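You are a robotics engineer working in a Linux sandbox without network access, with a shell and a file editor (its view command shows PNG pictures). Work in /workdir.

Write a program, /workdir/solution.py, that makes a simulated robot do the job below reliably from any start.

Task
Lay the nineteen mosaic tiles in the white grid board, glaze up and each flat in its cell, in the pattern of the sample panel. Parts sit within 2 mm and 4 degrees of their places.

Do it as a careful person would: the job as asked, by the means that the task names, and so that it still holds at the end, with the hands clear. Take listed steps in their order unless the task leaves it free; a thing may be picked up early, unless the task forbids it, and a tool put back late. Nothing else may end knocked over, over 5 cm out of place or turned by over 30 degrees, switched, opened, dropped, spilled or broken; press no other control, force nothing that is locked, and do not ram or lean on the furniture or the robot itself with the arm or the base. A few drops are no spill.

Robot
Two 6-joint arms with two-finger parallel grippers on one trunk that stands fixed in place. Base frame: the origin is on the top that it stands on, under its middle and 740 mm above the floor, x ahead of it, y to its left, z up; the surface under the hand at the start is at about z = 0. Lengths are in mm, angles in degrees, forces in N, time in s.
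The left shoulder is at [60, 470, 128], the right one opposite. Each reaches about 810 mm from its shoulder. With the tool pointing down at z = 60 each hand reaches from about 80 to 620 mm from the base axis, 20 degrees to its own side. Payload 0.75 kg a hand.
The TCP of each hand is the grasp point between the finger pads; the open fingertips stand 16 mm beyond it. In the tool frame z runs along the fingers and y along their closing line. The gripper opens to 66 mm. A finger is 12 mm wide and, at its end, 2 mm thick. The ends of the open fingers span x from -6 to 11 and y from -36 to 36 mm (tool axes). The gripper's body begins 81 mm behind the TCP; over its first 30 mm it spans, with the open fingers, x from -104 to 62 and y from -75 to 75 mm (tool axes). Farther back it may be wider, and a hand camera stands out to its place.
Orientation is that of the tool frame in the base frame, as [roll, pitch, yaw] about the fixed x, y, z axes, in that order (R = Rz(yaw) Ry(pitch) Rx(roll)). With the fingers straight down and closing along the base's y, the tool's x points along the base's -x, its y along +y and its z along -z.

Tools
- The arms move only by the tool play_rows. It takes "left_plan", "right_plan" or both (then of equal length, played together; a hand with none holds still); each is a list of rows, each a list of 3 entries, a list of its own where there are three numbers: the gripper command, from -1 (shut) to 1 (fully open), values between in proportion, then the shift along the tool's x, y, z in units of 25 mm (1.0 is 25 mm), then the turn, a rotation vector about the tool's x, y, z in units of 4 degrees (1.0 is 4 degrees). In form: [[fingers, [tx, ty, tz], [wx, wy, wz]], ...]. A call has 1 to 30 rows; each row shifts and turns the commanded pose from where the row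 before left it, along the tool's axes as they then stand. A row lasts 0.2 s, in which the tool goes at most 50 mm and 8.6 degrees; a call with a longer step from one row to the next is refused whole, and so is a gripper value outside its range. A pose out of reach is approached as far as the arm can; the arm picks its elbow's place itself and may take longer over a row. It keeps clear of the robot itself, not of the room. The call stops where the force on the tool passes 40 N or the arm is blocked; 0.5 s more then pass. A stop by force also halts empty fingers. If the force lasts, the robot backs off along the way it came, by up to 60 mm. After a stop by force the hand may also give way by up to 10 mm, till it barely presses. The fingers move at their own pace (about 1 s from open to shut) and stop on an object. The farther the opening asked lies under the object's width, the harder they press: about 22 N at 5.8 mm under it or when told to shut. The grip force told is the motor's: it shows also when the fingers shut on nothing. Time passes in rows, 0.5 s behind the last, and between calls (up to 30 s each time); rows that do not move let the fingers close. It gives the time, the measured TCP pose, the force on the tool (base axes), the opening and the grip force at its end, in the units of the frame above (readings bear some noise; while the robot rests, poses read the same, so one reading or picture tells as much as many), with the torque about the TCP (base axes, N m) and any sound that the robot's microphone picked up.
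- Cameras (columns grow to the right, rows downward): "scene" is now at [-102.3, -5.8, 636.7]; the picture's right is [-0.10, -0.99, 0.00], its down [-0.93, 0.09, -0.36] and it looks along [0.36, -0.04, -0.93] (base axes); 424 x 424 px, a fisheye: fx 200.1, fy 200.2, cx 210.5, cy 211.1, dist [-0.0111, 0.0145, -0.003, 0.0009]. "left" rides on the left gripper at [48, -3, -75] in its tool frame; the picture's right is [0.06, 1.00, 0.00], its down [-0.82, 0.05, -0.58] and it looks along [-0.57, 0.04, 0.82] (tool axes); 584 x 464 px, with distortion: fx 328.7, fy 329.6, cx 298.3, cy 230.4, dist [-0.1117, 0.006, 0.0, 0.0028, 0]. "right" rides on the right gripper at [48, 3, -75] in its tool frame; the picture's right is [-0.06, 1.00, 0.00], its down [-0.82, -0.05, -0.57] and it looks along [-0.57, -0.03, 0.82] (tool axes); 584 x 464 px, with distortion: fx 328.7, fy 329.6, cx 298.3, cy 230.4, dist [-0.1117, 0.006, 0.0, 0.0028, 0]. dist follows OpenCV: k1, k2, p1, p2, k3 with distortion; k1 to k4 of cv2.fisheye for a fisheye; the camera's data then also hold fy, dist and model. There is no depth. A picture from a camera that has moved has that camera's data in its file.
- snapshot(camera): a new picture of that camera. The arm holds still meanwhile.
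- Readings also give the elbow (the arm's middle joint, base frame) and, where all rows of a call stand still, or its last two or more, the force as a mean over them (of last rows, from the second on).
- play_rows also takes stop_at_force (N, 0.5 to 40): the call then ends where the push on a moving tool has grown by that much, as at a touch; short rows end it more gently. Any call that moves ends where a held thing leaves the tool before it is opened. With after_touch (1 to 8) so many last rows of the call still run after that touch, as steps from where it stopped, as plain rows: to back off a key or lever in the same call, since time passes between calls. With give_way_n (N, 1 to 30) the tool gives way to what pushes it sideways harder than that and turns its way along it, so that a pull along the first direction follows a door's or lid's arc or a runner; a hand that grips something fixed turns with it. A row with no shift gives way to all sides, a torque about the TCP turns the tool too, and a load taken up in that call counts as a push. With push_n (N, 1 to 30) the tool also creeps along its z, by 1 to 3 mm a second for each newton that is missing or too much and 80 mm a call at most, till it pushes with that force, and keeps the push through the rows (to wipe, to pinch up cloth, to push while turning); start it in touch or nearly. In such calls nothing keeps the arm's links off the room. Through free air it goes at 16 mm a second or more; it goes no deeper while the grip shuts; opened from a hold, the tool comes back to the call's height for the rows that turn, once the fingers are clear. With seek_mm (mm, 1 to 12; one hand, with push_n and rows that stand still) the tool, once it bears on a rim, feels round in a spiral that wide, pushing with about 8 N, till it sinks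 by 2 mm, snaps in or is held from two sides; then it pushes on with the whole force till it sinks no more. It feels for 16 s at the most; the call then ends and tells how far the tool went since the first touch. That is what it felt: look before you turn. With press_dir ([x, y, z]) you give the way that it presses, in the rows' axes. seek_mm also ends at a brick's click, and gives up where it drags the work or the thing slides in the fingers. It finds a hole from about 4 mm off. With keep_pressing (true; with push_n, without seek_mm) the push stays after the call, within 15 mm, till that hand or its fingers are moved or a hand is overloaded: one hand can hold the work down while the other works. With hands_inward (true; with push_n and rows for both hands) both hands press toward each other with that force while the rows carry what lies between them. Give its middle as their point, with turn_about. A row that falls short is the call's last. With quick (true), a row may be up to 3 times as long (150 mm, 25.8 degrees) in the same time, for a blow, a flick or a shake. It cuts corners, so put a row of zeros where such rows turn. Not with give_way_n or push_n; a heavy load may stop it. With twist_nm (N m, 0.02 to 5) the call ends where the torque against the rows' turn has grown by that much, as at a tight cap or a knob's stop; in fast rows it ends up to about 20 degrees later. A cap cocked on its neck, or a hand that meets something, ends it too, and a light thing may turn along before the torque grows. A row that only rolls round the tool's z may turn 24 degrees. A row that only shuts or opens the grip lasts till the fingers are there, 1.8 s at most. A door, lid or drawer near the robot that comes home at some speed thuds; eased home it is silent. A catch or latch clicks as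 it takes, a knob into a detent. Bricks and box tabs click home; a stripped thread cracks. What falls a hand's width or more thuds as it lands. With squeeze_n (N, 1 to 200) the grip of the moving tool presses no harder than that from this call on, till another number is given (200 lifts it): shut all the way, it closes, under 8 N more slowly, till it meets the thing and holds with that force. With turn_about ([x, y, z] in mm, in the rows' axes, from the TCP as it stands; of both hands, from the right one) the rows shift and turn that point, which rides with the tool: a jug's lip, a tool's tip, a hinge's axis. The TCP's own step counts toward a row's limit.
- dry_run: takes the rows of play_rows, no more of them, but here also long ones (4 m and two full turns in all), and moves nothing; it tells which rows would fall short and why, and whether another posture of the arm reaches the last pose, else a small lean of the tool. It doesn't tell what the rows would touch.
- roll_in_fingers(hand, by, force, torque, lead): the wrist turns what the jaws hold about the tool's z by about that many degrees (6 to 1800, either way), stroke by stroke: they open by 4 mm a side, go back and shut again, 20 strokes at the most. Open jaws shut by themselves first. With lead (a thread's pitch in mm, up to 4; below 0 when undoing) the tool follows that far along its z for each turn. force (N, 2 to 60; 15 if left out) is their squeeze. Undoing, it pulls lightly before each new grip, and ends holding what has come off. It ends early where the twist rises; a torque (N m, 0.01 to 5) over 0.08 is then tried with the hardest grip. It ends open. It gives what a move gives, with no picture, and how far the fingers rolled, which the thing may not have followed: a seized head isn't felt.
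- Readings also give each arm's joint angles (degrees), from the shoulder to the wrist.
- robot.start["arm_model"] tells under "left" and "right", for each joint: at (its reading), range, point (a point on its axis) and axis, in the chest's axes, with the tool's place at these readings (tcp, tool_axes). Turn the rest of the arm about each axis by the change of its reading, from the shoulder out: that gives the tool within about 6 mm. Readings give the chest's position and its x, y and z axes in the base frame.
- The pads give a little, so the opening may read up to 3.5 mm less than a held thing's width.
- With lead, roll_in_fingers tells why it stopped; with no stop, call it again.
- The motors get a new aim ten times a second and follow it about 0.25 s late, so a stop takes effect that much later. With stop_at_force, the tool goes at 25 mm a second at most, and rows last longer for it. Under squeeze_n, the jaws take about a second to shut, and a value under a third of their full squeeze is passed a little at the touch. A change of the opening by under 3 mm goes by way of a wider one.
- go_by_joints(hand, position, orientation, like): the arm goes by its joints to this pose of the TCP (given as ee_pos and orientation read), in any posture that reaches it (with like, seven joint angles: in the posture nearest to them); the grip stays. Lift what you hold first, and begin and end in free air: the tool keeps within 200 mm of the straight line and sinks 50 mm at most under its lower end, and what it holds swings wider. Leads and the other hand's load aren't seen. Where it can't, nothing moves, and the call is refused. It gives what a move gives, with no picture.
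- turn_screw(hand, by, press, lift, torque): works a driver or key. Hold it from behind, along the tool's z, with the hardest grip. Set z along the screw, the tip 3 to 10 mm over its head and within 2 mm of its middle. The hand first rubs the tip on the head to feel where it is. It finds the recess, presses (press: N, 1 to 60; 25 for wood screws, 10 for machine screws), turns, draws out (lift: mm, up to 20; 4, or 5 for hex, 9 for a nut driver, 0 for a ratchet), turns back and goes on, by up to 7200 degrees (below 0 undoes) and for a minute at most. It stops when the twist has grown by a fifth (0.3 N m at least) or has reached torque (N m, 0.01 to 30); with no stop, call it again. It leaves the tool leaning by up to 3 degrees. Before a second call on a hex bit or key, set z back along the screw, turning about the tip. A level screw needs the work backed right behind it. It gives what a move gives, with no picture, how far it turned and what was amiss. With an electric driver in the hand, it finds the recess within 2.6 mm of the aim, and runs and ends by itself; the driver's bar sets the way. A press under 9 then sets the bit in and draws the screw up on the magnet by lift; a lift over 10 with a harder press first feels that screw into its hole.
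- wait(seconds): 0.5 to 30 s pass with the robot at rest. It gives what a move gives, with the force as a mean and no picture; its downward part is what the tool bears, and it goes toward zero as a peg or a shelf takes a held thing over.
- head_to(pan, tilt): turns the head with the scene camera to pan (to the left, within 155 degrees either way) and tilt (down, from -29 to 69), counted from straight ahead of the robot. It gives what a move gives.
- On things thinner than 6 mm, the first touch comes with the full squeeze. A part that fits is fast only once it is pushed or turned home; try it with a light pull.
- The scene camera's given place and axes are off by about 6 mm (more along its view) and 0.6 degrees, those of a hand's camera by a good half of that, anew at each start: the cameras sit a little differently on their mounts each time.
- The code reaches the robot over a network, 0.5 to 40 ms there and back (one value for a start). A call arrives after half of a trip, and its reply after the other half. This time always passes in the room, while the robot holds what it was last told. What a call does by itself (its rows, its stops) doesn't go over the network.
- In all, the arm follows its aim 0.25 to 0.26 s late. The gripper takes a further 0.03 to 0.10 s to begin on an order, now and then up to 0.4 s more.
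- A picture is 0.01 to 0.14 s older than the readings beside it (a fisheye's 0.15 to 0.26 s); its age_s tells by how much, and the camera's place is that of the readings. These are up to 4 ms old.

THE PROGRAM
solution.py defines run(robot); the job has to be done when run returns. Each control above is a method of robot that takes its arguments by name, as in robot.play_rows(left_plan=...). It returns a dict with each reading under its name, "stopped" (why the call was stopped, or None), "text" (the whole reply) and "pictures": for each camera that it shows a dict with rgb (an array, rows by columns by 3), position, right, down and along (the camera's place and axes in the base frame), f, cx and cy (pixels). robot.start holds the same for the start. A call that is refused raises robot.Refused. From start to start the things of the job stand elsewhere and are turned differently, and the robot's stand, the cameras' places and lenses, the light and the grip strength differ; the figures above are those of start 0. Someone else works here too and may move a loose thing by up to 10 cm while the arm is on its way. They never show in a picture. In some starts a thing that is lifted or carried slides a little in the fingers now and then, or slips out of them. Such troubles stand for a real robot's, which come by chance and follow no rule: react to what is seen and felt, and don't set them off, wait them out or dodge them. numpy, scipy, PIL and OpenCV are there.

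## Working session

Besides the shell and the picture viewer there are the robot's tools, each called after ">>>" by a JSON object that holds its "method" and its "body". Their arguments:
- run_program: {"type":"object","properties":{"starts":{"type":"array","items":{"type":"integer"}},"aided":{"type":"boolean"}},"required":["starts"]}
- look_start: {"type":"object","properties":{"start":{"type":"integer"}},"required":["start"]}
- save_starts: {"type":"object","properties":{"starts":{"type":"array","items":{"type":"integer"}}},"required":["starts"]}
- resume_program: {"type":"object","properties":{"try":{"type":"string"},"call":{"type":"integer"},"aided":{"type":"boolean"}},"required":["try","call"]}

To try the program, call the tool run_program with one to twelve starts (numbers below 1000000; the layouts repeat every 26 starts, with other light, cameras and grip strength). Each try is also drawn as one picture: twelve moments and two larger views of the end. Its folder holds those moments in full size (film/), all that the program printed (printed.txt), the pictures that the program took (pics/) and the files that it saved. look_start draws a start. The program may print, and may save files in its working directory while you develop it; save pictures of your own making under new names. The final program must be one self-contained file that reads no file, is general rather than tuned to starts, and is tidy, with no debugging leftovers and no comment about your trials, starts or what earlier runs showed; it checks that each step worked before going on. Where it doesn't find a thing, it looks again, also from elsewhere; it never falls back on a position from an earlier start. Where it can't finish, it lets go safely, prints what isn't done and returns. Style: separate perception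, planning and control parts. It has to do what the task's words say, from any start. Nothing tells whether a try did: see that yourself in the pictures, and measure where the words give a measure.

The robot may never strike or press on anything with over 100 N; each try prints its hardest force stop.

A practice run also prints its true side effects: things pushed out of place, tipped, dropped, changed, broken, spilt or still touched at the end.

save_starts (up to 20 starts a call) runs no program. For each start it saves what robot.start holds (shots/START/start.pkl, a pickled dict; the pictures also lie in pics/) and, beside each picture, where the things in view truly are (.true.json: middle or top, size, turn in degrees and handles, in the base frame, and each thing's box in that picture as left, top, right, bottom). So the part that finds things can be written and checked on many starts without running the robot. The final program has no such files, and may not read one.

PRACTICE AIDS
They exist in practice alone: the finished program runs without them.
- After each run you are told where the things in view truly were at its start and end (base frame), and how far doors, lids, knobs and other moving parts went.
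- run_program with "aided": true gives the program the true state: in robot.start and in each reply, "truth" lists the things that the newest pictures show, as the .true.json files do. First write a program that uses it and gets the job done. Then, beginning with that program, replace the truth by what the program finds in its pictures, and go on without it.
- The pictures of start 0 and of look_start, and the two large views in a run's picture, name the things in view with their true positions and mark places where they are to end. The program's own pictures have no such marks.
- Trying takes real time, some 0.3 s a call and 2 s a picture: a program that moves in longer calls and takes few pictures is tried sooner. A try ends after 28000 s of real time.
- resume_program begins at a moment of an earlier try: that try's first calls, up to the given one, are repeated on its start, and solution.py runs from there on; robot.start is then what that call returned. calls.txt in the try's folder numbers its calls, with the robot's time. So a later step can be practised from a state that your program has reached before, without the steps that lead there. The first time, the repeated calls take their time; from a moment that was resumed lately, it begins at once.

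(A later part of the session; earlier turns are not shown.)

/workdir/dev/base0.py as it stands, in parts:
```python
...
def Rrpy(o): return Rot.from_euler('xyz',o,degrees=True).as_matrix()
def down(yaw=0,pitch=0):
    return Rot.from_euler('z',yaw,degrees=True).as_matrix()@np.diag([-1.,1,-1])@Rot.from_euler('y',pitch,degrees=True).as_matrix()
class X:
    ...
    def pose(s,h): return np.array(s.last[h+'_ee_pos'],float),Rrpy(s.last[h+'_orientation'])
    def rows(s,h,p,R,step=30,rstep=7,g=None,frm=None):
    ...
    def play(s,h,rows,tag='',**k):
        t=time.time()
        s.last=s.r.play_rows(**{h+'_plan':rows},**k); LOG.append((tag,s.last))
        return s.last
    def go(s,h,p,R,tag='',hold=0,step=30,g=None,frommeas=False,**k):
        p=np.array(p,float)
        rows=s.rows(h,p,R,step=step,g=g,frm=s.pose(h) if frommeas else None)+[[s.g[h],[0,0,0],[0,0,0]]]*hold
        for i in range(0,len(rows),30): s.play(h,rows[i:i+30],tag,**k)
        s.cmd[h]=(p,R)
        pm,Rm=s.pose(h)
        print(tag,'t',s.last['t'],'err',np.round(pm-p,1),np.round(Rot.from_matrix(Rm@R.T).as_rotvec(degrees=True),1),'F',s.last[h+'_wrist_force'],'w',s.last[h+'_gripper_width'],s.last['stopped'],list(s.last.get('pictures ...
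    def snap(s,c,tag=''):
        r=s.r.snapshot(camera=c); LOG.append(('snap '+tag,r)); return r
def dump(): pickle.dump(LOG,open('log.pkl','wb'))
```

View /workdir/runs/004_start0/film.png

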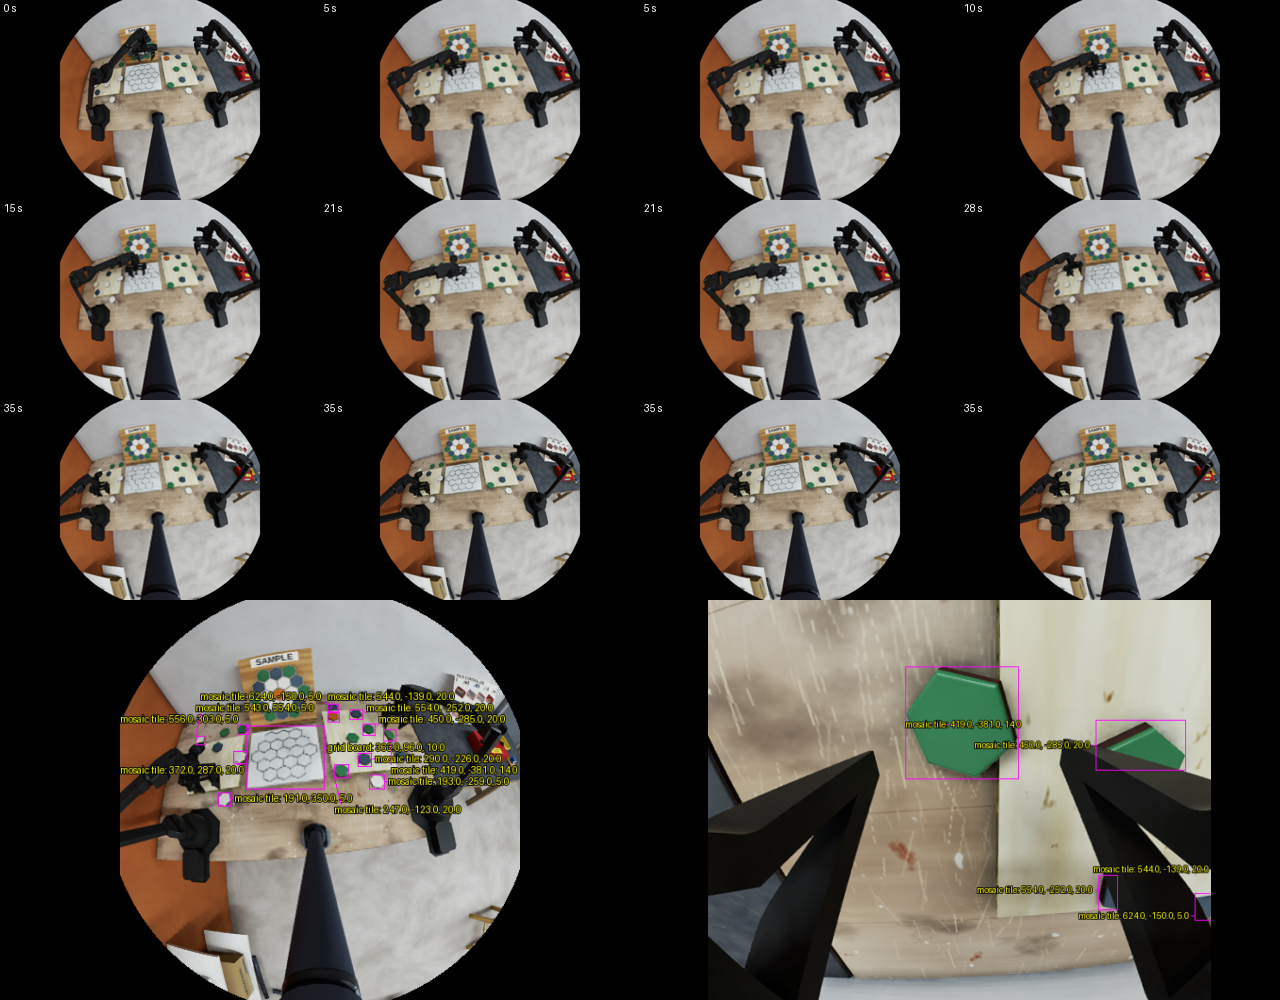

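```bash
cd /workdir; cat > dev/mont.py <<'EOF'
import cv2,numpy as np,sys,os
def mont(ims,out,cols=3,scale=1.0,labels=None):
    L=[]
    for i,im in enumerate(ims):
        lab=labels[i] if labels else None
        if isinstance(im,str): lab=lab or os.path.basename(im); im=cv2.imread(im)
        im=cv2.resize(im,None,fx=scale,fy=scale,interpolation=cv2.INTER_AREA if scale<1 else cv2.INTER_CUBIC) if scale!=1 else im.copy()
        if lab: cv2.putText(im,str(lab),(4,im.shape[0]-6),0,0.45,(0,255,255),1)
        L.append(im)
    h=max(i.shape[0] for i in L); w=max(i.shape[1] for i in L)
    cols=min(cols,len(L)); rows=-(-len(L)//cols); M=np.zeros((rows*h,cols*w,3),np.uint8)
    for k,im in enumerate(L): M[k//cols*h:k//cols*h+im.shape[0],k%cols*w:k%cols*w+im.shape[1]]=im
    cv2.imwrite(out,M)
if __name__=='__main__':
    mont(sys.argv[4:],sys.argv[1],int(sys.argv[2]),float(sys.argv[3]))
EOF
P=runs/004_start0/pics; python3 dev/mont.py v/a.png 3 1 $P/005_left.png $P/012_left.png $P/033_left.png $P/036_left.png $P/038_left.png $P/040_left.png $P/045_left.png $P/047_left.png $P/049_right.png
```

```text
(no output)
```

View /workdir/v/a.png

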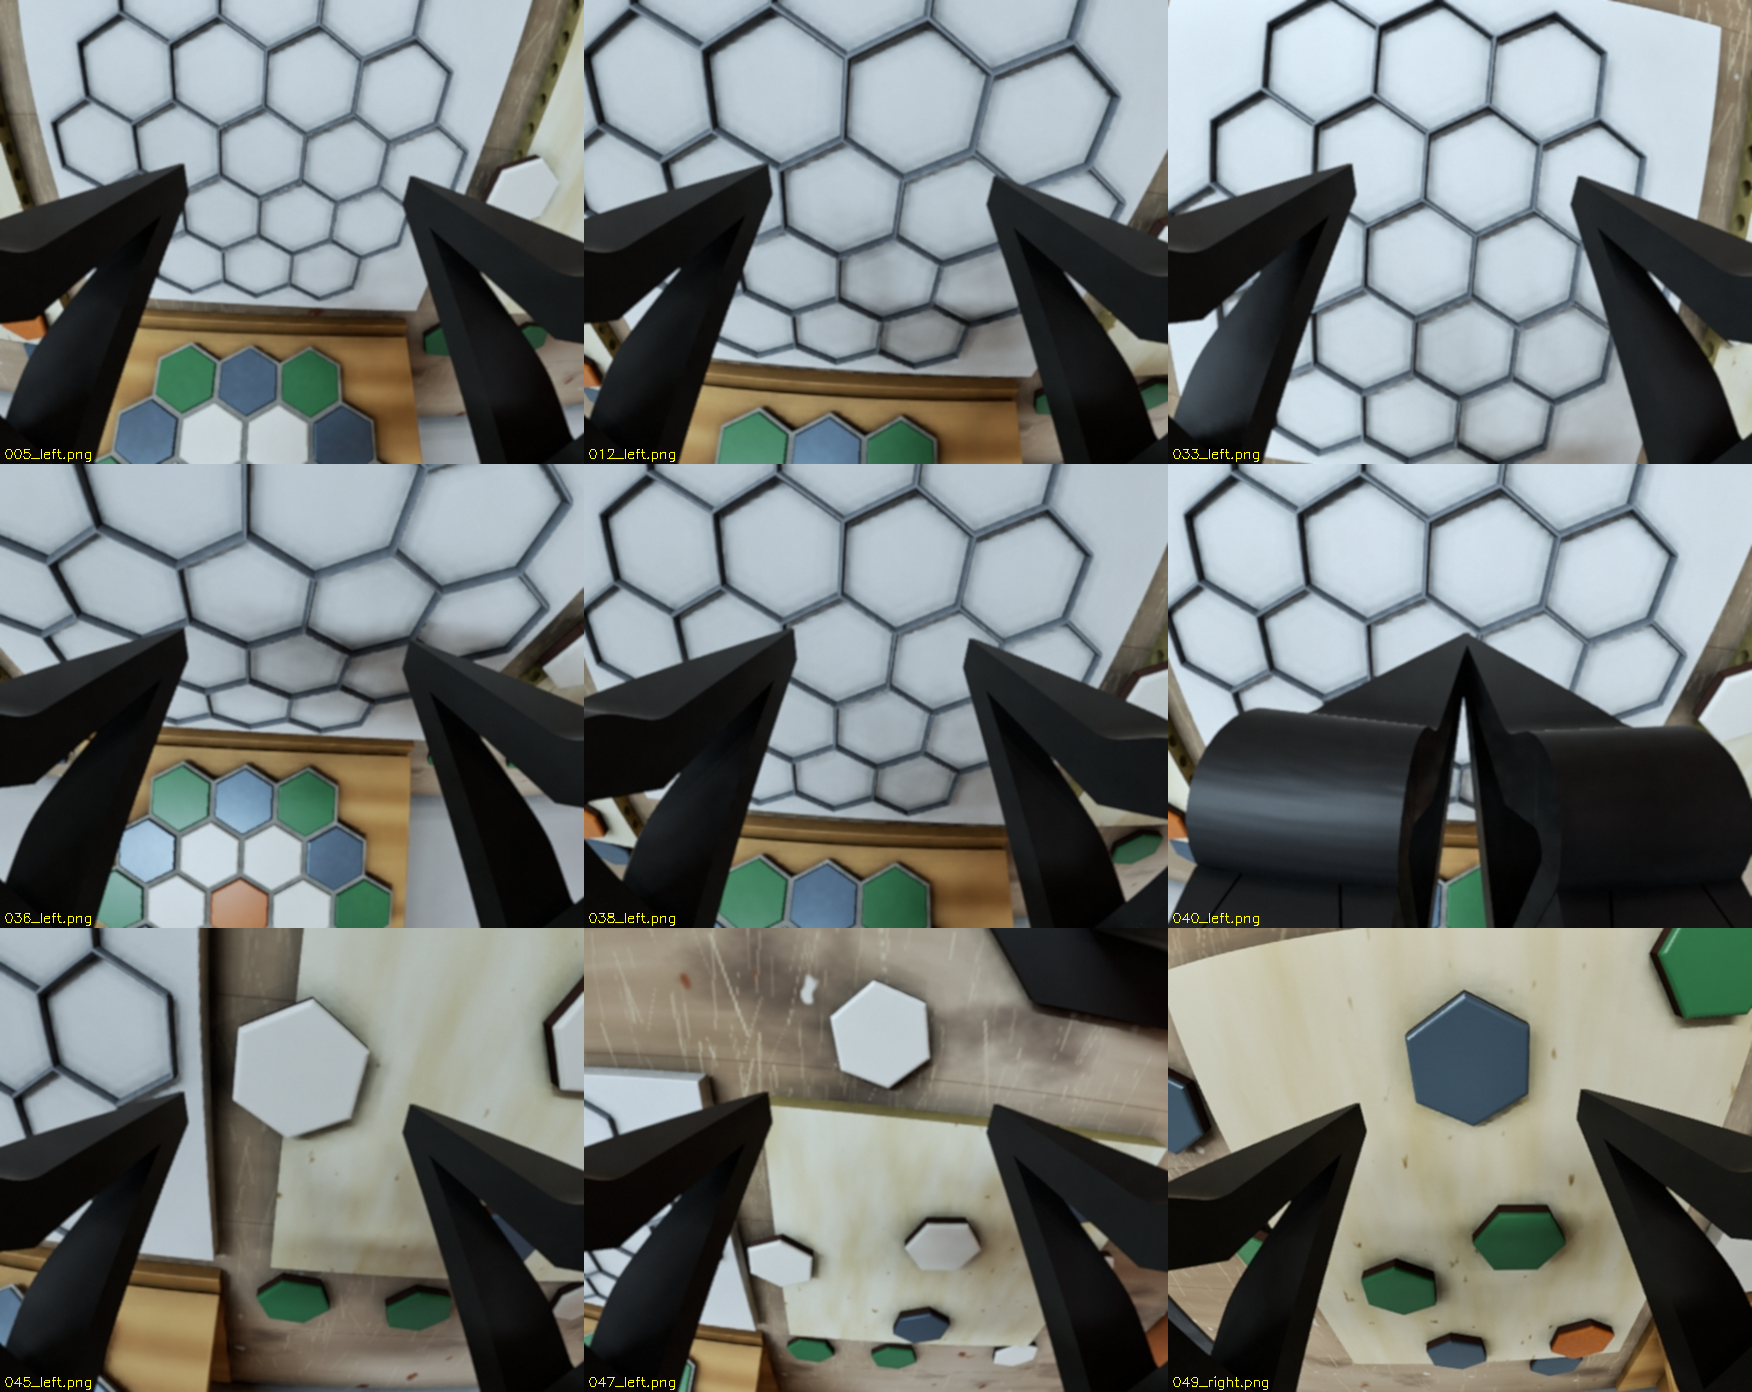

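```bash
cd /workdir; python3 -c "
import cv2,sys
sys.path.insert(0,'dev')
from mont import mont
P='runs/004_start0/pics/'
a=cv2.imread(P+'036_left.png')[0:200,130:430]
b=cv2.imread(P+'012_left.png')[0:200,100:400]
c=cv2.imread(P+'045_left.png')[40:240,130:430]
d=cv2.imread(P+'049_right.png')[40:240,150:450]
mont([a,b,c,d],'v/a.png',2,2.6)
"
```

```text
(no output)
```

View /workdir/v/a.png

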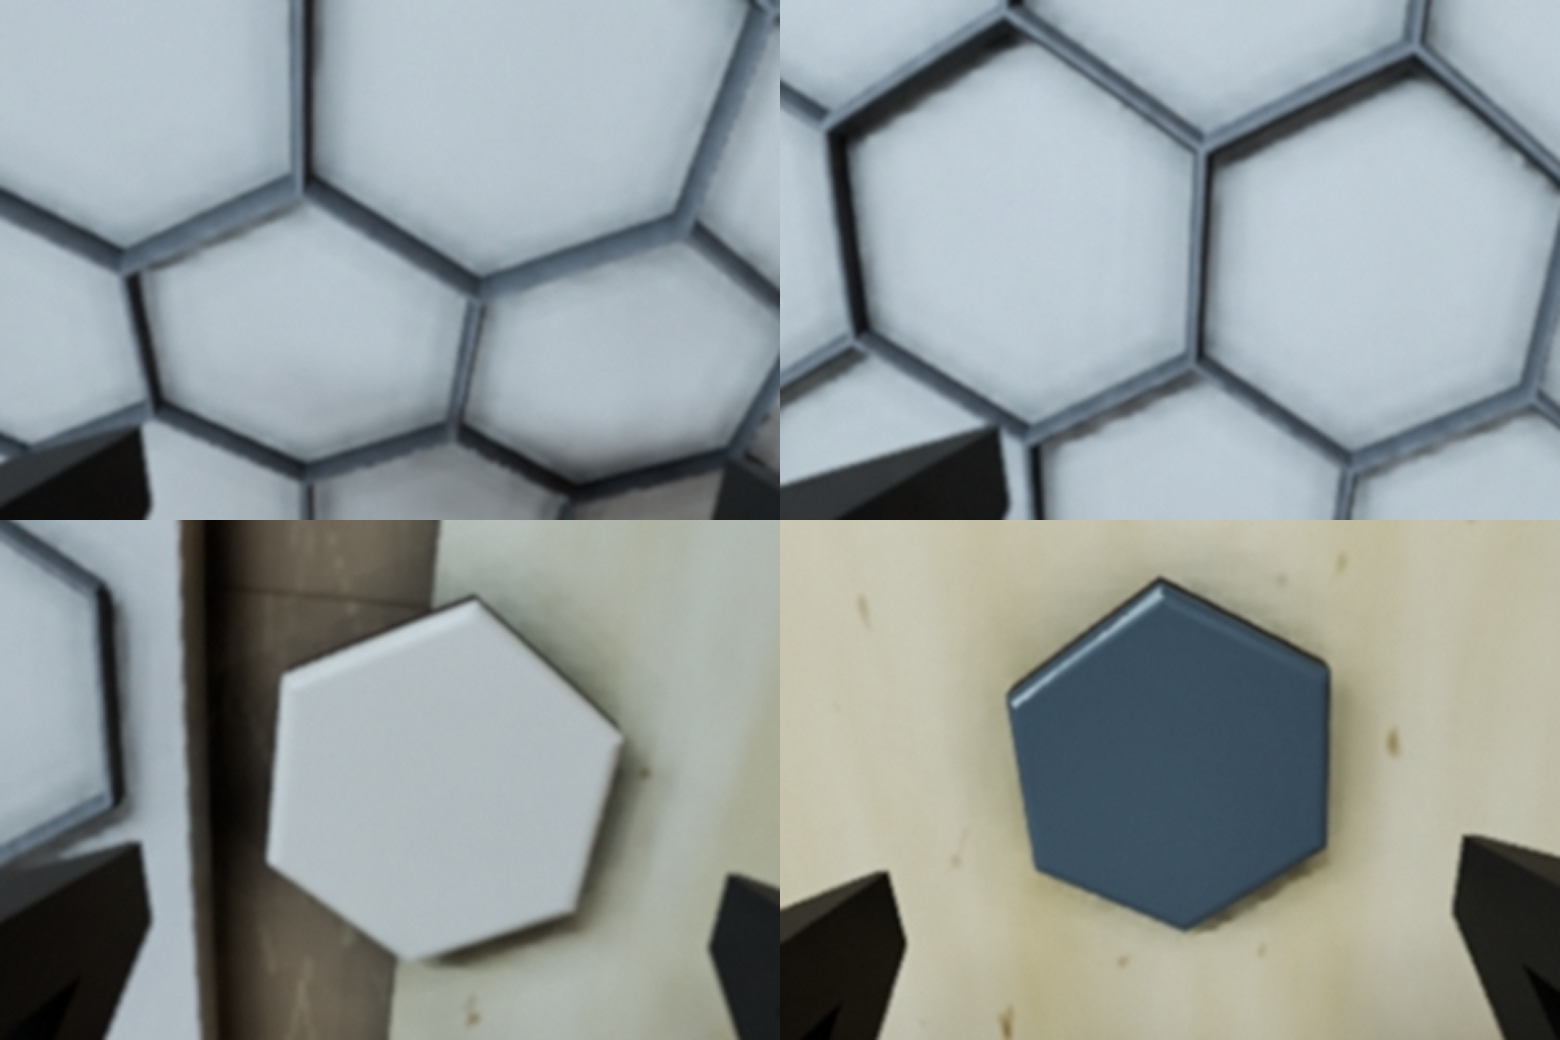

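```bash
cd /workdir; cat > dev/geo0.py <<'EOF'
import numpy as np, cv2, pickle
from scipy.spatial.transform import Rotation as Rot
from scipy.optimize import least_squares
from scipy.ndimage import map_coordinates, gaussian_filter
class Cam:
    def __init__(s,pic):
        s.rgb=pic['rgb']; s.K=np.array([pic['f'],pic.get('fy',pic['f']),pic['cx'],pic['cy']]); s.d=np.array(pic['dist'],float); s.fish=pic['model']=='fisheye'
        R=np.column_stack([pic['right'],pic['down'],pic['along']]); u,_,v=np.linalg.svd(R); s.R=u@v; s.p=np.array(pic['position'],float)
    def pc(s,P):
        x=P[...,0]/P[...,2];y=P[...,1]/P[...,2]
        if s.fish:
            r=np.hypot(P[...,0],P[...,1])+1e-9; t=np.arctan2(r,P[...,2]); t2=t*t
            td=t*(1+t2*(s.d[0]+t2*(s.d[1]+t2*(s.d[2]+t2*s.d[3]))))
            xd=P[...,0]/r*td; yd=P[...,1]/r*td
        else:
            k1,k2,p1,p2,k3=s.d; r2=np.minimum(x*x+y*y,3.); g=1+r2*(k1+r2*(k2+r2*k3))
            xd=x*g+2*p1*x*y+p2*(r2+2*x*x); yd=y*g+p1*(r2+2*y*y)+2*p2*x*y
        return np.stack([xd*s.K[0]+s.K[2],yd*s.K[1]+s.K[3]],-1)
    def proj(s,P,R=None,p=None):
        R=s.R if R is None else R; p=s.p if p is None else p
        return s.pc((np.asarray(P,float)-p)@R)
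    def rays(s,uv):
        uv=np.asarray(uv,float); K=np.array([[s.K[0],0,s.K[2]],[0,s.K[1],s.K[3]],[0,0,1]])
        f=cv2.fisheye.undistortPoints if s.fish else cv2.undistortPoints
        if s.fish: xy=f(uv.reshape(-1,1,2),K,s.d).reshape(uv.shape)
        else: xy=cv2.undistortPointsIter(uv.reshape(-1,1,2),K,s.d,None,None,(3,30,1e-6)).reshape(uv.shape)
        return np.concatenate([xy,np.ones(xy.shape[:-1]+(1,))],-1)
    def ortho(s,z,x0,x1,y0,y1,res=1.,img=None):
        xs=np.arange(x1,x0,-res); ys=np.arange(y1,y0,-res)
        X,Y=np.meshgrid(xs,ys,indexing='ij'); uv=s.proj(np.stack([X,Y,X*0+z],-1)).astype(np.float32)
        return cv2.remap(s.rgb if img is None else img,uv[...,0],uv[...,1],cv2.INTER_CUBIC)
def snaps(path):
    L=pickle.load(open(path,'rb')); out=[]; last=None
    for tag,r in L:
        if 'left_ee_pos' in r: last=r
        for c,p in r.get('pictures',{}).items(): out.append((tag,c,Cam(p),last))
    return out
EOF
cat > dev/t1.py <<'EOF'
import sys; sys.path.insert(0,'dev')
from geo0 import *; from mont import mont
S=snaps('runs/004_start0/log.pkl')
ims=[]
for tag,c,cam,last in S:
    if c=='left' and len(ims)<9:
        o=cam.ortho(18,200,530,-80,270,0.7)[...,::-1].copy()
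        x=int((530-363)/.7);y=int((270-96)/.7); cv2.drawMarker(o,(y,x),(0,0,255))
        cv2.rectangle(o,(y-int(150/.7),x-200),(y+int(150/.7),x+200),(0,0,255))
        ims.append(o)
mont([ims[i] for i in (0,1,2,4,6,7)],'v/a.png',3,1)
EOF
python3 dev/t1.py
```

```text
(no output)
```

View /workdir/v/a.png

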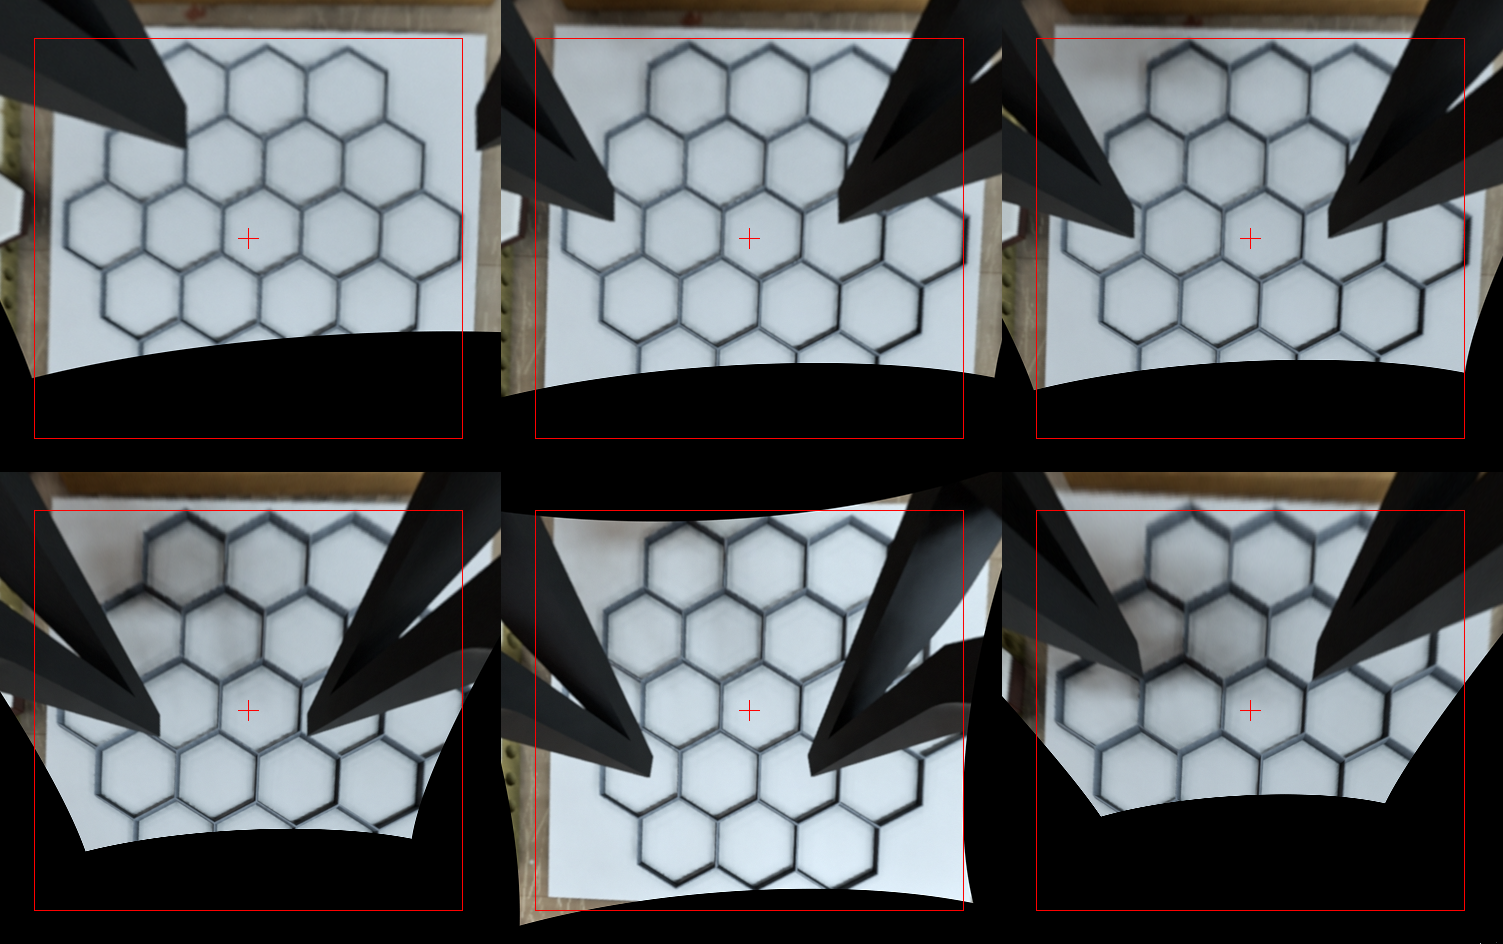

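```bash
cd /workdir; cat > dev/t2.py <<'EOF'
import sys; sys.path.insert(0,'dev')
from geo0 import *; from mont import mont
S=snaps('runs/004_start0/log.pkl')
cells=[(q+r/2,r*3**.5/2) for q in range(-2,3) for r in range(-2,3) if abs(q+r)<=2]
cells=np.array(cells)
ribs={}
for c in cells:
    for k in range(6):
        n=np.array([np.cos(k*np.pi/3),np.sin(k*np.pi/3)]); m=c+n/2
        ribs.setdefault(tuple(np.round(m,3)+0.),(m,n))
M=np.array([v[0] for v in ribs.values()]);N=np.array([v[1] for v in ribs.values()]);T=N[:,::-1]*[-1,1]
ts=np.linspace(-.19,.19,5)
Mu=(M[:,None]+T[:,None]*ts[None,:,None]).reshape(-1,2);Nu=np.repeat(N,5,0);Tu=np.repeat(T,5,0)
z3=lambda a,z=0:np.column_stack([a,np.zeros(len(a))+z])
Rb=Rot.from_euler('z',-90,degrees=True).as_matrix()
def posef(cam,v):
    R=Rot.from_rotvec(v[3:]).as_matrix()@Rb.T@cam.R; p=Rb.T@(cam.p-[363,96,18])+v[:3]; return R,p
def sil(cam,R,p,sh,nrm=None):
    P,wb,wt,h=sh
    c=z3(Mu*P); u0=cam.proj(c,R,p)
    if nrm is None:
        t=cam.proj(c+z3(Tu),R,p)-u0; t/=np.linalg.norm(t,axis=1)[:,None]; nrm=t[:,::-1]*[1,-1]
    us=np.stack([cam.proj(c+z3(Nu*a,z),R,p) for a,z in ((-wb/2,0),(wb/2,0),(-wt/2,h),(wt/2,h))])
    d=(us*nrm).sum(-1); return u0,nrm,d.min(0),d.max(0)
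data=[];vs=[];sh=np.array([55,3,1,3.]);ims=[]
for tag,c,cam,last in S:
    if c!='left' or tag=='start' or len(data)>=8: continue
    g=cam.rgb.astype(float).mean(2)
    fm=cv2.dilate(cv2.morphologyEx((g<70).astype(np.uint8),cv2.MORPH_OPEN,np.ones((15,15))),np.ones((21,21)))
    v=np.array([-8,-6,0,0,0,0.03])
    for it,w in enumerate((16,14,10,8,8)):
        R,p=posef(cam,v); u0,nrm,lo,hi=sil(cam,R,p,sh); mid=(lo+hi)/2; uc=u0+nrm*(mid-(u0*nrm).sum(1))[:,None]
        s=np.arange(-20,20.01,.25); pts=uc[:,None]+nrm[:,None]*s[None,:,None]
        pr=map_coordinates(g,[pts[...,1],pts[...,0]],order=1,cval=np.nan); bad=map_coordinates(fm,[uc[:,1],uc[:,0]],order=0,cval=1)
        ob=np.full((len(uc),2),np.nan)
        for i in range(len(uc)):
            if bad[i] or np.isnan(pr[i]).any(): continue
            k=np.argmin(np.where(abs(s)<w,pr[i],999)); wh=np.percentile(pr[i],75); th=wh*.74
            if pr[i,k]>th: continue
            a=k;b=k
            while a>0 and pr[i,a]<th:a-=1
            while b<len(s)-1 and pr[i,b]<th:b+=1
            ob[i]=s[a]+.125+mid[i],s[b]-.125+mid[i]
        ok=~np.isnan(ob[:,0])
        def f(v):
            _,_,lo,hi=sil(cam,*posef(cam,v),sh,nrm); return ((lo+hi)/2-ob.mean(1))[ok]
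        v=least_squares(f,v,loss='cauchy',f_scale=2 if it<2 else .7,x_scale=[1,1,1,.01,.01,.01]).x
    print(tag,ok.sum(),np.round(v[:3],1),np.round(np.degrees(v[3:]),2),np.median(abs(f(v))))
    data.append((cam,nrm,ob,ok));vs.append(v)
def F(x):
    out=[]
    for i,(cam,nrm,ob,ok) in enumerate(data):
        _,_,lo,hi=sil(cam,*posef(cam,x[4+6*i:10+6*i]),[55,*x[1:4]],nrm); out+= [(lo-x[0]-ob[:,0])[ok],(hi+x[0]-ob[:,1])[ok]]
    return np.concatenate(out)
r=least_squares(F,np.r_[0,sh[1:],np.concatenate(vs)],loss='cauchy',f_scale=.4,x_scale='jac'); print(r.x[:4],np.median(abs(r.fun)))
for i,(cam,nrm,ob,ok) in enumerate(data):
    v=r.x[4+6*i:10+6*i];print(np.round(v[:3],1),np.round(np.degrees(v[3:]),2))
    R,p=posef(cam,v); cam.R=R;cam.p=p
    if i in(0,5):
        o=cam.ortho(0,-170,170,-170,170,0.5)[...,::-1].copy();cv2.rectangle(o,(60,40),(620,640),(0,0,255));ims.append(o)
        g=cam.ortho(0,-170,170,-170,170,0.25).astype(float)[...,2]
        for nm,prof in (('x',g[:,300:420].mean(1)),('x',g[:,-420:-300].mean(1)),('y',g[200:330].mean(0)),('y',g[-330:-200].mean(0))):
            d=np.diff(prof); print(nm,170-.25*(np.argmax(d[:160])+.5),170-.25*(len(d)-160+np.argmin(d[-160:])+.5))
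mont(ims,'v/a.png',2,1)
EOF
python3 dev/t2.py
```

```text
snap  264 [ 0.4  0.4 -1.1] [-0.85  1.3   2.44] 0.36822544239592503
snap  245 [ 0.5  0.7 -0.9] [-0.88  1.34  2.48] 0.38914706409701694
snap  233 [ 0.2  0.9 -0.3] [-0.94  1.27  2.48] 0.48695493917577437
snap  214 [-0.4  1.3 -0.1] [-1.    1.12  2.49] 0.5010765356483091
snap  200 [-0.5  1.2 -0.8] [-0.97  1.16  2.45] 0.4942841330621661
snap  228 [ 0.6 -0.6  0.3] [-0.83  1.98  1.76] 0.5089529744210353
snap  190 [-1.5  4.  -1.3] [-0.86  0.42  3.01] 0.26530845130093894
snap  216 [-0.2  1.1 -0.5] [-0.98  1.19  2.44] 0.5008116243121208
[0.49853257 3.49625796 0.9960916  3.67325727] 0.31309320999584145
[-0.8  1.2 -1.1] [-0.95  1.08  2.36]
x 132.875 -139.375
x 149.375 -148.875
y 138.875 -129.875
y 139.875 -129.875
[-0.6  1.4 -1. ] [-0.95  1.12  2.43]
[-0.7  1.5 -0.4] [-0.99  1.09  2.48]
[-0.8  1.7 -0.4] [-1.01  1.08  2.54]
[-0.8  1.6 -0.8] [-1.02  1.09  2.49]
[-0.5  0.5  0.3] [-1.01  1.74  1.81]
x 149.375 -136.875
x 140.625 -148.875
y 144.875 -129.875
y 169.875 -139.875
[-1.7  4.3 -1.3] [-0.89  0.34  3.07]
[-0.9  1.7 -0.7] [-1.03  1.08  2.48]
```

View /workdir/v/a.png

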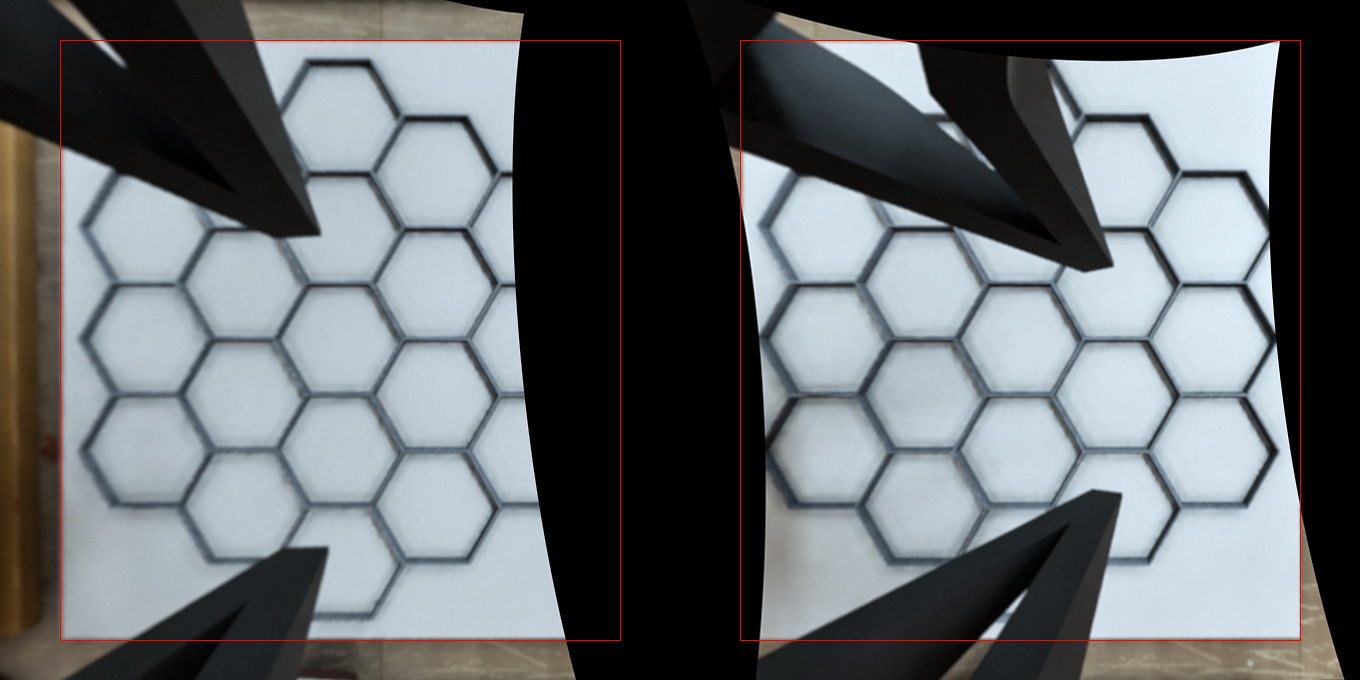

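```bash
cd /workdir; cat > dev/kin0.py <<'EOF'
UP,OFF,FORE,HAND=300.,60.,300.,199.7
def rx(a): c,s=np.cos(a),np.sin(a); return np.array([[1,0,0],[0,c,-s],[0,s,c]])
def ry(a): c,s=np.cos(a),np.sin(a); return np.array([[c,0,s],[0,1,0],[-s,0,c]])
def rz(a): c,s=np.cos(a),np.sin(a); return np.array([[c,-s,0],[s,c,0],[0,0,1]])
TOOL=np.array([[0,0,1.],[0,1,0],[-1,0,0]])
SH={'left':np.array([60,470,128.]),'right':np.array([60,-470,128.])}
def fk(h,q):
    R=rz(q[0])@ry(q[1]); p=SH[h]+R@[OFF,0,UP]; R=R@ry(q[2]-np.pi/2); p=p+R@[FORE,0,0]
    R=R@rx(q[3])@ry(q[4])@rx(q[5]); return p+R@[HAND,0,0],R@TOOL
def ik(h,p,R):
    w=p-HAND*R[:,2]-SH[h]; a=np.arctan2(w[1],w[0]); r=np.hypot(w[0],w[1]); d=np.linalg.norm(w); L=np.hypot(UP,OFF)
    c=(L*L+d*d-FORE*FORE)/(2*L*d)
    if abs(c)>1: return None
    up=np.arctan2(r,w[2])-np.arccos(c); q1=up-np.arctan2(OFF,UP)
    q2=np.arctan2(r-L*np.sin(up),w[2]-L*np.cos(up))-q1
    W=(rz(a)@ry(q1+q2-np.pi/2)).T@R@TOOL.T
    return np.array([a,q1,q2,np.arctan2(W[1,0],-W[2,0]),np.arccos(np.clip(W[0,0],-1,1)),np.arctan2(W[0,1],W[0,2])])
EOF
cat > dev/t3.py <<'EOF'
exec(open('dev/base0.py').read()); exec(open('dev/kin0.py').read())
L=pickle.load(open('runs/004_start0/log.pkl','rb'))
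for tag,r in L[::4]:
    if 'left_ee_pos' not in r: continue
    for h in ('left','right'):
        if h=='right' and tag not in('start','tile'): continue
        q=ik(h,np.array(r[h+'_ee_pos']),Rrpy(r[h+'_orientation']))
        print(h,np.round(np.degrees(q),2),r[h+'_joint angles'],np.abs(fk(h,q)[0]-r[h+'_ee_pos']).max().round(6))
EOF
python3 dev/t3.py
cat dev/base0.py dev/kin0.py > solution.py; cat >> solution.py <<'EOF'
def run(robot):
    x=X(robot); D=[]
    def goq(h,q,tag,hold=0):
        p,R=fk(h,q); rows=x.rows(h,p,R)+[[x.g[h],[0,0,0],[0,0,0]]]*hold
        x.play(h,rows,tag); x.cmd[h]=(p,R); qm=ik(h,*x.pose(h))
        D.append((h,tag,q.copy(),qm,x.last[h+'_wrist_force'],x.last[h+'_wrist_torque'])); return qm
    for h,P,R in (('left',[330,130,100],down(-30,0)),('left',[250,350,110],down(0,0)),('right',[330,60,100],down(60,-25))):
        if h=='right': x.go('left',[300,450,200],down(0),'park')
        x.go(h,np.array(P)+[0,0,40],R,'pre'); x.go(h,P,R,'go')
        q0=ik(h,np.array(P,float),R); q=q0.copy()
        amp=np.radians([1,2,2,3,3,3])
        seq=[.25,.5,.75,1,1.05,1.1,1.15,.75,.5,.25,0,-.25,-.5,-.75,-1,-1.05,-1.1,-1.15,-.5,0,.5,1]
        for i,k in enumerate(seq):
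            goq(h,q0+amp*k*[1,1,-1,1,1,1],'s')
            if i in (6,17,21) and P[1]<200: x.snap(h)
    pickle.dump(D,open('D.pkl','wb'))
    dump()
EOF
```

```text
left [-5.6190e+01  4.3120e+01  2.6200e+01 -3.0000e-02  1.1155e+02 -5.6100e+01] [56.2, 43.2, 0.0, 26.0, 0.0, 111.6, 56.1] 0.0
right [ 3.6240e+01 -1.1770e+01  8.8320e+01 -7.0000e-02  1.0387e+02  3.6230e+01] [36.2, -11.6, 0.0, 88.2, 0.0, 104.0, 36.2] 0.0
left [-53.3   19.55  78.01  -0.    83.44 -53.2 ] [53.3, 19.6, 0.0, 77.9, 0.0, 83.5, 53.2] 0.0
left [-5.322e+01  2.034e+01  8.683e+01  2.000e-02  7.169e+01 -5.312e+01] [53.2, 20.5, 0.0, 86.6, 0.0, 71.8, 53.1] 0.0
left [-53.14  21.89  88.84  -0.    68.28 -53.03] [53.2, 22.0, 0.0, 88.7, 0.0, 68.4, 53.0] 0.0
left [-5.278e+01  2.227e+01  8.880e+01  2.000e-02  6.828e+01 -5.268e+01] [52.8, 22.4, 0.0, 88.6, 0.0, 68.4, 52.6] 0.0
left [-5.236e+01  2.263e+01  8.823e+01  1.000e-02  6.850e+01 -5.226e+01] [52.4, 22.7, 0.0, 88.1, 0.0, 68.5, 52.2] 0.0
left [-5.262e+01  2.262e+01  8.844e+01 -7.000e-02  6.835e+01 -5.239e+01] [52.6, 22.8, 0.0, 88.3, 0.0, 68.4, 52.4] 0.0
```

>>> {"method": "run_program", "body": {"starts": [0,1,10]}}

```text
start 0: the program ran to its end; ended at 60 s after 79 calls; force stops 0; side effects: none; picture: runs/005_start0/film.png
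truly, at the start (base frame, mm): grid board middle [363.0, 96.0, 10.0], turned -90.0 degrees; mosaic tile middle [450.0, -285.0, 20.0], turned 26.0 degrees; mosaic tile middle [274.0, 511.0, 20.0], turned -168.0 degrees; mosaic tile middle [556.0, 303.0, 5.0], turned -69.0 degrees; mosaic tile middle [554.0, -252.0, 20.0], turned -143.0 degrees; mosaic tile middle [336.0, 413.0, 20.0], turned 125.0 degrees; mosaic tile middle [372.0, 287.0, 20.0], turned -94.0 degrees; mosaic tile middle [290.0, -226.0, 20.0], turned -149.0 degrees; mosaic tile middle [419.0, -381.0, 14.0], turned -134.0 degrees; mosaic tile middle [544.0, -139.0, 20.0], turned -98.0 degrees; mosaic tile middle [191.0, 350.0, 5.0], turned -136.0 degrees; mosaic tile middle [247.0, -123.0, 20.0], turned -176.0 degrees; mosaic tile middle [624.0, -150.0, 5.0], turned -161.0 degrees; mosaic tile middle [193.0, -259.0, 5.0], turned -139.0 degrees; mosaic tile middle [363.0, 546.0, 20.0], turned 60.0 degrees; mosaic tile middle [303.0, -403.0, 5.0], turned -36.0 degrees
truly, at the end (base frame, mm): grid board middle [363.0, 96.0, 10.0], turned -90.0 degrees; mosaic tile middle [274.0, 511.0, 20.0], turned -168.0 degrees; mosaic tile middle [556.0, 303.0, 5.0], turned -69.0 degrees; mosaic tile middle [554.0, -252.0, 20.0], turned -143.0 degrees; mosaic tile middle [336.0, 413.0, 20.0], turned 125.0 degrees; mosaic tile middle [372.0, 287.0, 20.0], turned -94.0 degrees; mosaic tile middle [290.0, -226.0, 20.0], turned -149.0 degrees; mosaic tile middle [543.0, 554.0, 5.0], turned 43.0 degrees; mosaic tile middle [544.0, -139.0, 20.0], turned -98.0 degrees; mosaic tile middle [191.0, 350.0, 5.0], turned -136.0 degrees; mosaic tile middle [247.0, -123.0, 20.0], turned -176.0 degrees; mosaic tile middle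 [624.0, -150.0, 5.0], turned -161.0 degrees; mosaic tile middle [193.0, -259.0, 5.0], turned -139.0 degrees; mosaic tile middle [363.0, 546.0, 20.0], turned 60.0 degrees; mosaic tile middle [303.0, -403.0, 5.0], turned -36.0 degrees; mosaic tile middle [560.0, 405.0, 5.0], turned -10.0 degrees
pre t 1.6 err [ 0.4 -2.2 -7.1] [0.8 0.8 0.1] F [10.9, -14.2, 1.1] w 65.8 None []
go t 2.5 err [-0.5 -1.2  5.6] [-0.6 -0.3 -0.1] F [2.9, -4.6, 4.6] w 65.8 None []
pre t 21.1 err [ 1.6 -0.7 -1.5] [-0.9 -0.   0.1] F [9.8, -7.2, 1.9] w 65.8 None []
go t 22.0 err [ 0.1 -0.4  6.3] [-1.4 -0.9  0.1] F [2.1, 0.5, 6.1] w 65.8 None []
park t 39.8 err [-2.6  0.2 -5.2] [-1.1  0.3  0. ] F [-2.8, 0.3, -7.0] w 65.8 None []
pre t 43.1 err [ 0.8 -4.2 -1.6] [-0.9  0.1 -0.5] F [-8.2, -16.9, -2.8] w 66.0 None []
go t 44.1 err [2.1 0.  4.3] [-0.1 -0.4 -0.2] F [1.9, 3.6, 4.7] w 66.0 None []

start 1: the program ran to its end; ended at 63 s after 79 calls; force stops 0; side effects: none; picture: runs/005_start1/film.png
truly, at the start (base frame, mm): grid board middle [313.0, 93.0, 10.0], turned -90.0 degrees; mosaic tile middle [455.0, -371.0, 14.0], turned 79.0 degrees; mosaic tile middle [275.0, 569.0, 15.0], turned -116.0 degrees; mosaic tile middle [485.0, 435.0, 5.0], turned -10.0 degrees; mosaic tile middle [189.0, -108.0, 20.0], turned 76.0 degrees; mosaic tile middle [259.0, 410.0, 20.0], turned -121.0 degrees; mosaic tile middle [385.0, 297.0, 20.0], turned 28.0 degrees; mosaic tile middle [286.0, -407.0, 5.0], turned -95.0 degrees; mosaic tile middle [271.0, -131.0, 20.0], turned 16.0 degrees; mosaic tile middle [489.0, 350.0, 5.0], turned -114.0 degrees; mosaic tile middle [541.0, -250.0, 20.0], turned 143.0 degrees; mosaic tile middle [150.0, 336.0, 5.0], turned -47.0 degrees; mosaic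 tile middle [142.0, -293.0, 5.0], turned 86.0 degrees; mosaic tile middle [561.0, -114.0, 14.0], turned -171.0 degrees; mosaic tile middle [414.0, -260.0, 20.0], turned -153.0 degrees; mosaic tile middle [181.0, 577.0, 13.0], turned 77.0 degrees
truly, at the end (base frame, mm): grid board middle [313.0, 93.0, 10.0], turned -90.0 degrees; mosaic tile middle [275.0, 569.0, 15.0], turned -116.0 degrees; mosaic tile middle [485.0, 435.0, 5.0], turned -10.0 degrees; mosaic tile middle [189.0, -108.0, 20.0], turned 76.0 degrees; mosaic tile middle [259.0, 410.0, 20.0], turned -121.0 degrees; mosaic tile middle [385.0, 297.0, 20.0], turned 28.0 degrees; mosaic tile middle [286.0, -407.0, 5.0], turned -95.0 degrees; mosaic tile middle [271.0, -131.0, 20.0], turned 16.0 degrees; mosaic tile middle [489.0, 350.0, 5.0], turned -114.0 degrees; mosaic tile middle [541.0, -250.0, 20.0], turned 143.0 degrees; mosaic tile middle [150.0, 336.0, 5.0], turned -47.0 degrees; mosaic tile middle [142.0, -293.0, 5.0], turned 86.0 degrees; mosaic tile middle [561.0, -114.0, 14.0], turned -171.0 degrees; mosaic tile middle [414.0, -260.0, 20.0], turned -153.0 degrees; mosaic tile middle [181.0, 577.0, 13.0], turned 77.0 degrees; mosaic tile middle [272.0, -223.0, 20.0], turned 142.0 degrees
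pre t 4.0 err [ 1.5  3.  -2.8] [ 1.1 -0.4  0.1] F [-9.5, 12.8, -4.9] w 65.9 None []
go t 4.9 err [ 3.  -0.1  1.4] [ 0.9 -0.7 -0.1] F [2.1, -2.6, 6.0] w 65.9 None []
pre t 23.5 err [ 3.  -1.9 -2.7] [ 0.8 -0.2 -0.2] F [8.9, -6.8, 1.6] w 65.9 None []
go t 24.4 err [1.5 0.9 3.4] [ 0.3 -0.9  0. ] F [-0.4, -1.9, 6.9] w 65.9 None []
park t 42.3 err [-1.1  0.7 -1.4] [ 0.7  0.1 -0.2] F [-7.0, -0.1, -8.4] w 65.9 None []
pre t 45.6 err [-1.3 -5.  -1.7] [-0.9  0.1 -0.4] F [-9.0, -18.5, -4.0] w 65.9 None []
go t 46.6 err [0.7 0.4 3.9] [ 0.1 -0.4 -0. ] F [1.2, 3.8, 6.0] w 65.9 None []

start 10: the program ran to its end; ended at 63 s after 79 calls; force stops 0; side effects: none; picture: runs/005_start10/film.png
truly, at the start (base frame, mm): grid board middle [344.0, 102.0, 10.0], turned -90.0 degrees; mosaic tile middle [245.0, -317.0, 20.0], turned -52.0 degrees; mosaic tile middle [554.0, 416.0, 5.0], turned -160.0 degrees; mosaic tile middle [291.0, 603.0, 5.0], turned -108.0 degrees; mosaic tile middle [349.0, -106.0, 20.0], turned 22.0 degrees; mosaic tile middle [370.0, 418.0, 20.0], turned -88.0 degrees; mosaic tile middle [405.0, 296.0, 20.0], turned -92.0 degrees; mosaic tile middle [204.0, -196.0, 5.0], turned -173.0 degrees; mosaic tile middle [424.0, -359.0, 20.0], turned 3.0 degrees; mosaic tile middle [188.0, 520.0, 5.0], turned 10.0 degrees; mosaic tile middle [540.0, -220.0, 20.0], turned 131.0 degrees; mosaic tile middle [186.0, 376.0, 5.0], turned -48.0 degrees; mosaic tile middle [312.0, -411.0, 5.0], turned 88.0 degrees; mosaic tile middle [563.0, -314.0, 20.0], turned 1.0 degrees; mosaic tile middle [370.0, -224.0, 20.0], turned 17.0 degrees; mosaic tile middle [394.0, 506.0, 20.0], turned 58.0 degrees
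truly, at the end (base frame, mm): grid board middle [344.0, 102.0, 10.0], turned -90.0 degrees; mosaic tile middle [245.0, -317.0, 20.0], turned -52.0 degrees; mosaic tile middle [554.0, 416.0, 5.0], turned -160.0 degrees; mosaic tile middle [291.0, 603.0, 5.0], turned -108.0 degrees; mosaic tile middle [349.0, -106.0, 20.0], turned 22.0 degrees; mosaic tile middle [370.0, 418.0, 20.0], turned -88.0 degrees; mosaic tile middle [405.0, 296.0, 20.0], turned -92.0 degrees; mosaic tile middle [204.0, -196.0, 5.0], turned -173.0 degrees; mosaic tile middle [188.0, 520.0, 5.0], turned 10.0 degrees; mosaic tile middle [540.0, -220.0, 20.0], turned 131.0 degrees; mosaic tile middle [186.0, 376.0, 5.0], turned -48.0 degrees; mosaic tile middle [312.0, -411.0, 5.0], turned 88.0 degrees; mosaic tile middle [563.0, -314.0, 20.0], turned 1.0 degrees; mosaic tile middle [370.0, -224.0, 20.0], turned 17.0 degrees; mosaic tile middle [394.0, 506.0, 20.0], turned 58.0 degrees; mosaic tile middle [283.0, -226.0, 20.0], turned -94.0 degrees
pre t 3.0 err [-0.6  3.8 -0.6] [ 0.7 -0.3  0.1] F [-10.1, 11.7, -5.4] w 66.0 None []
go t 4.0 err [1.6 1.4 4.7] [ 0.4 -0.7  0. ] F [2.7, -3.0, 5.7] w 66.0 None []
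pre t 22.8 err [ 1.9 -1.4 -1.9] [ 0.5 -0.4 -0.6] F [9.3, -6.0, 1.7] w 66.0 None []
go t 23.7 err [0.8 0.3 4. ] [-0.  -1.  -0.3] F [0.6, -1.9, 7.2] w 66.0 None []
park t 41.9 err [-0.6  1.2 -3.2] [ 0.4  0.3 -0.4] F [-4.4, 0.0, -8.7] w 66.0 None []
pre t 45.4 err [ 1.3 -2.7 -1.8] [-0.8 -0.  -0.4] F [-7.8, -16.1, -2.9] w 66.2 None []
go t 46.4 err [2.1 0.6 2.7] [-0.3 -0.3 -0.2] F [1.0, 1.2, 5.2] w 66.2 None []
```

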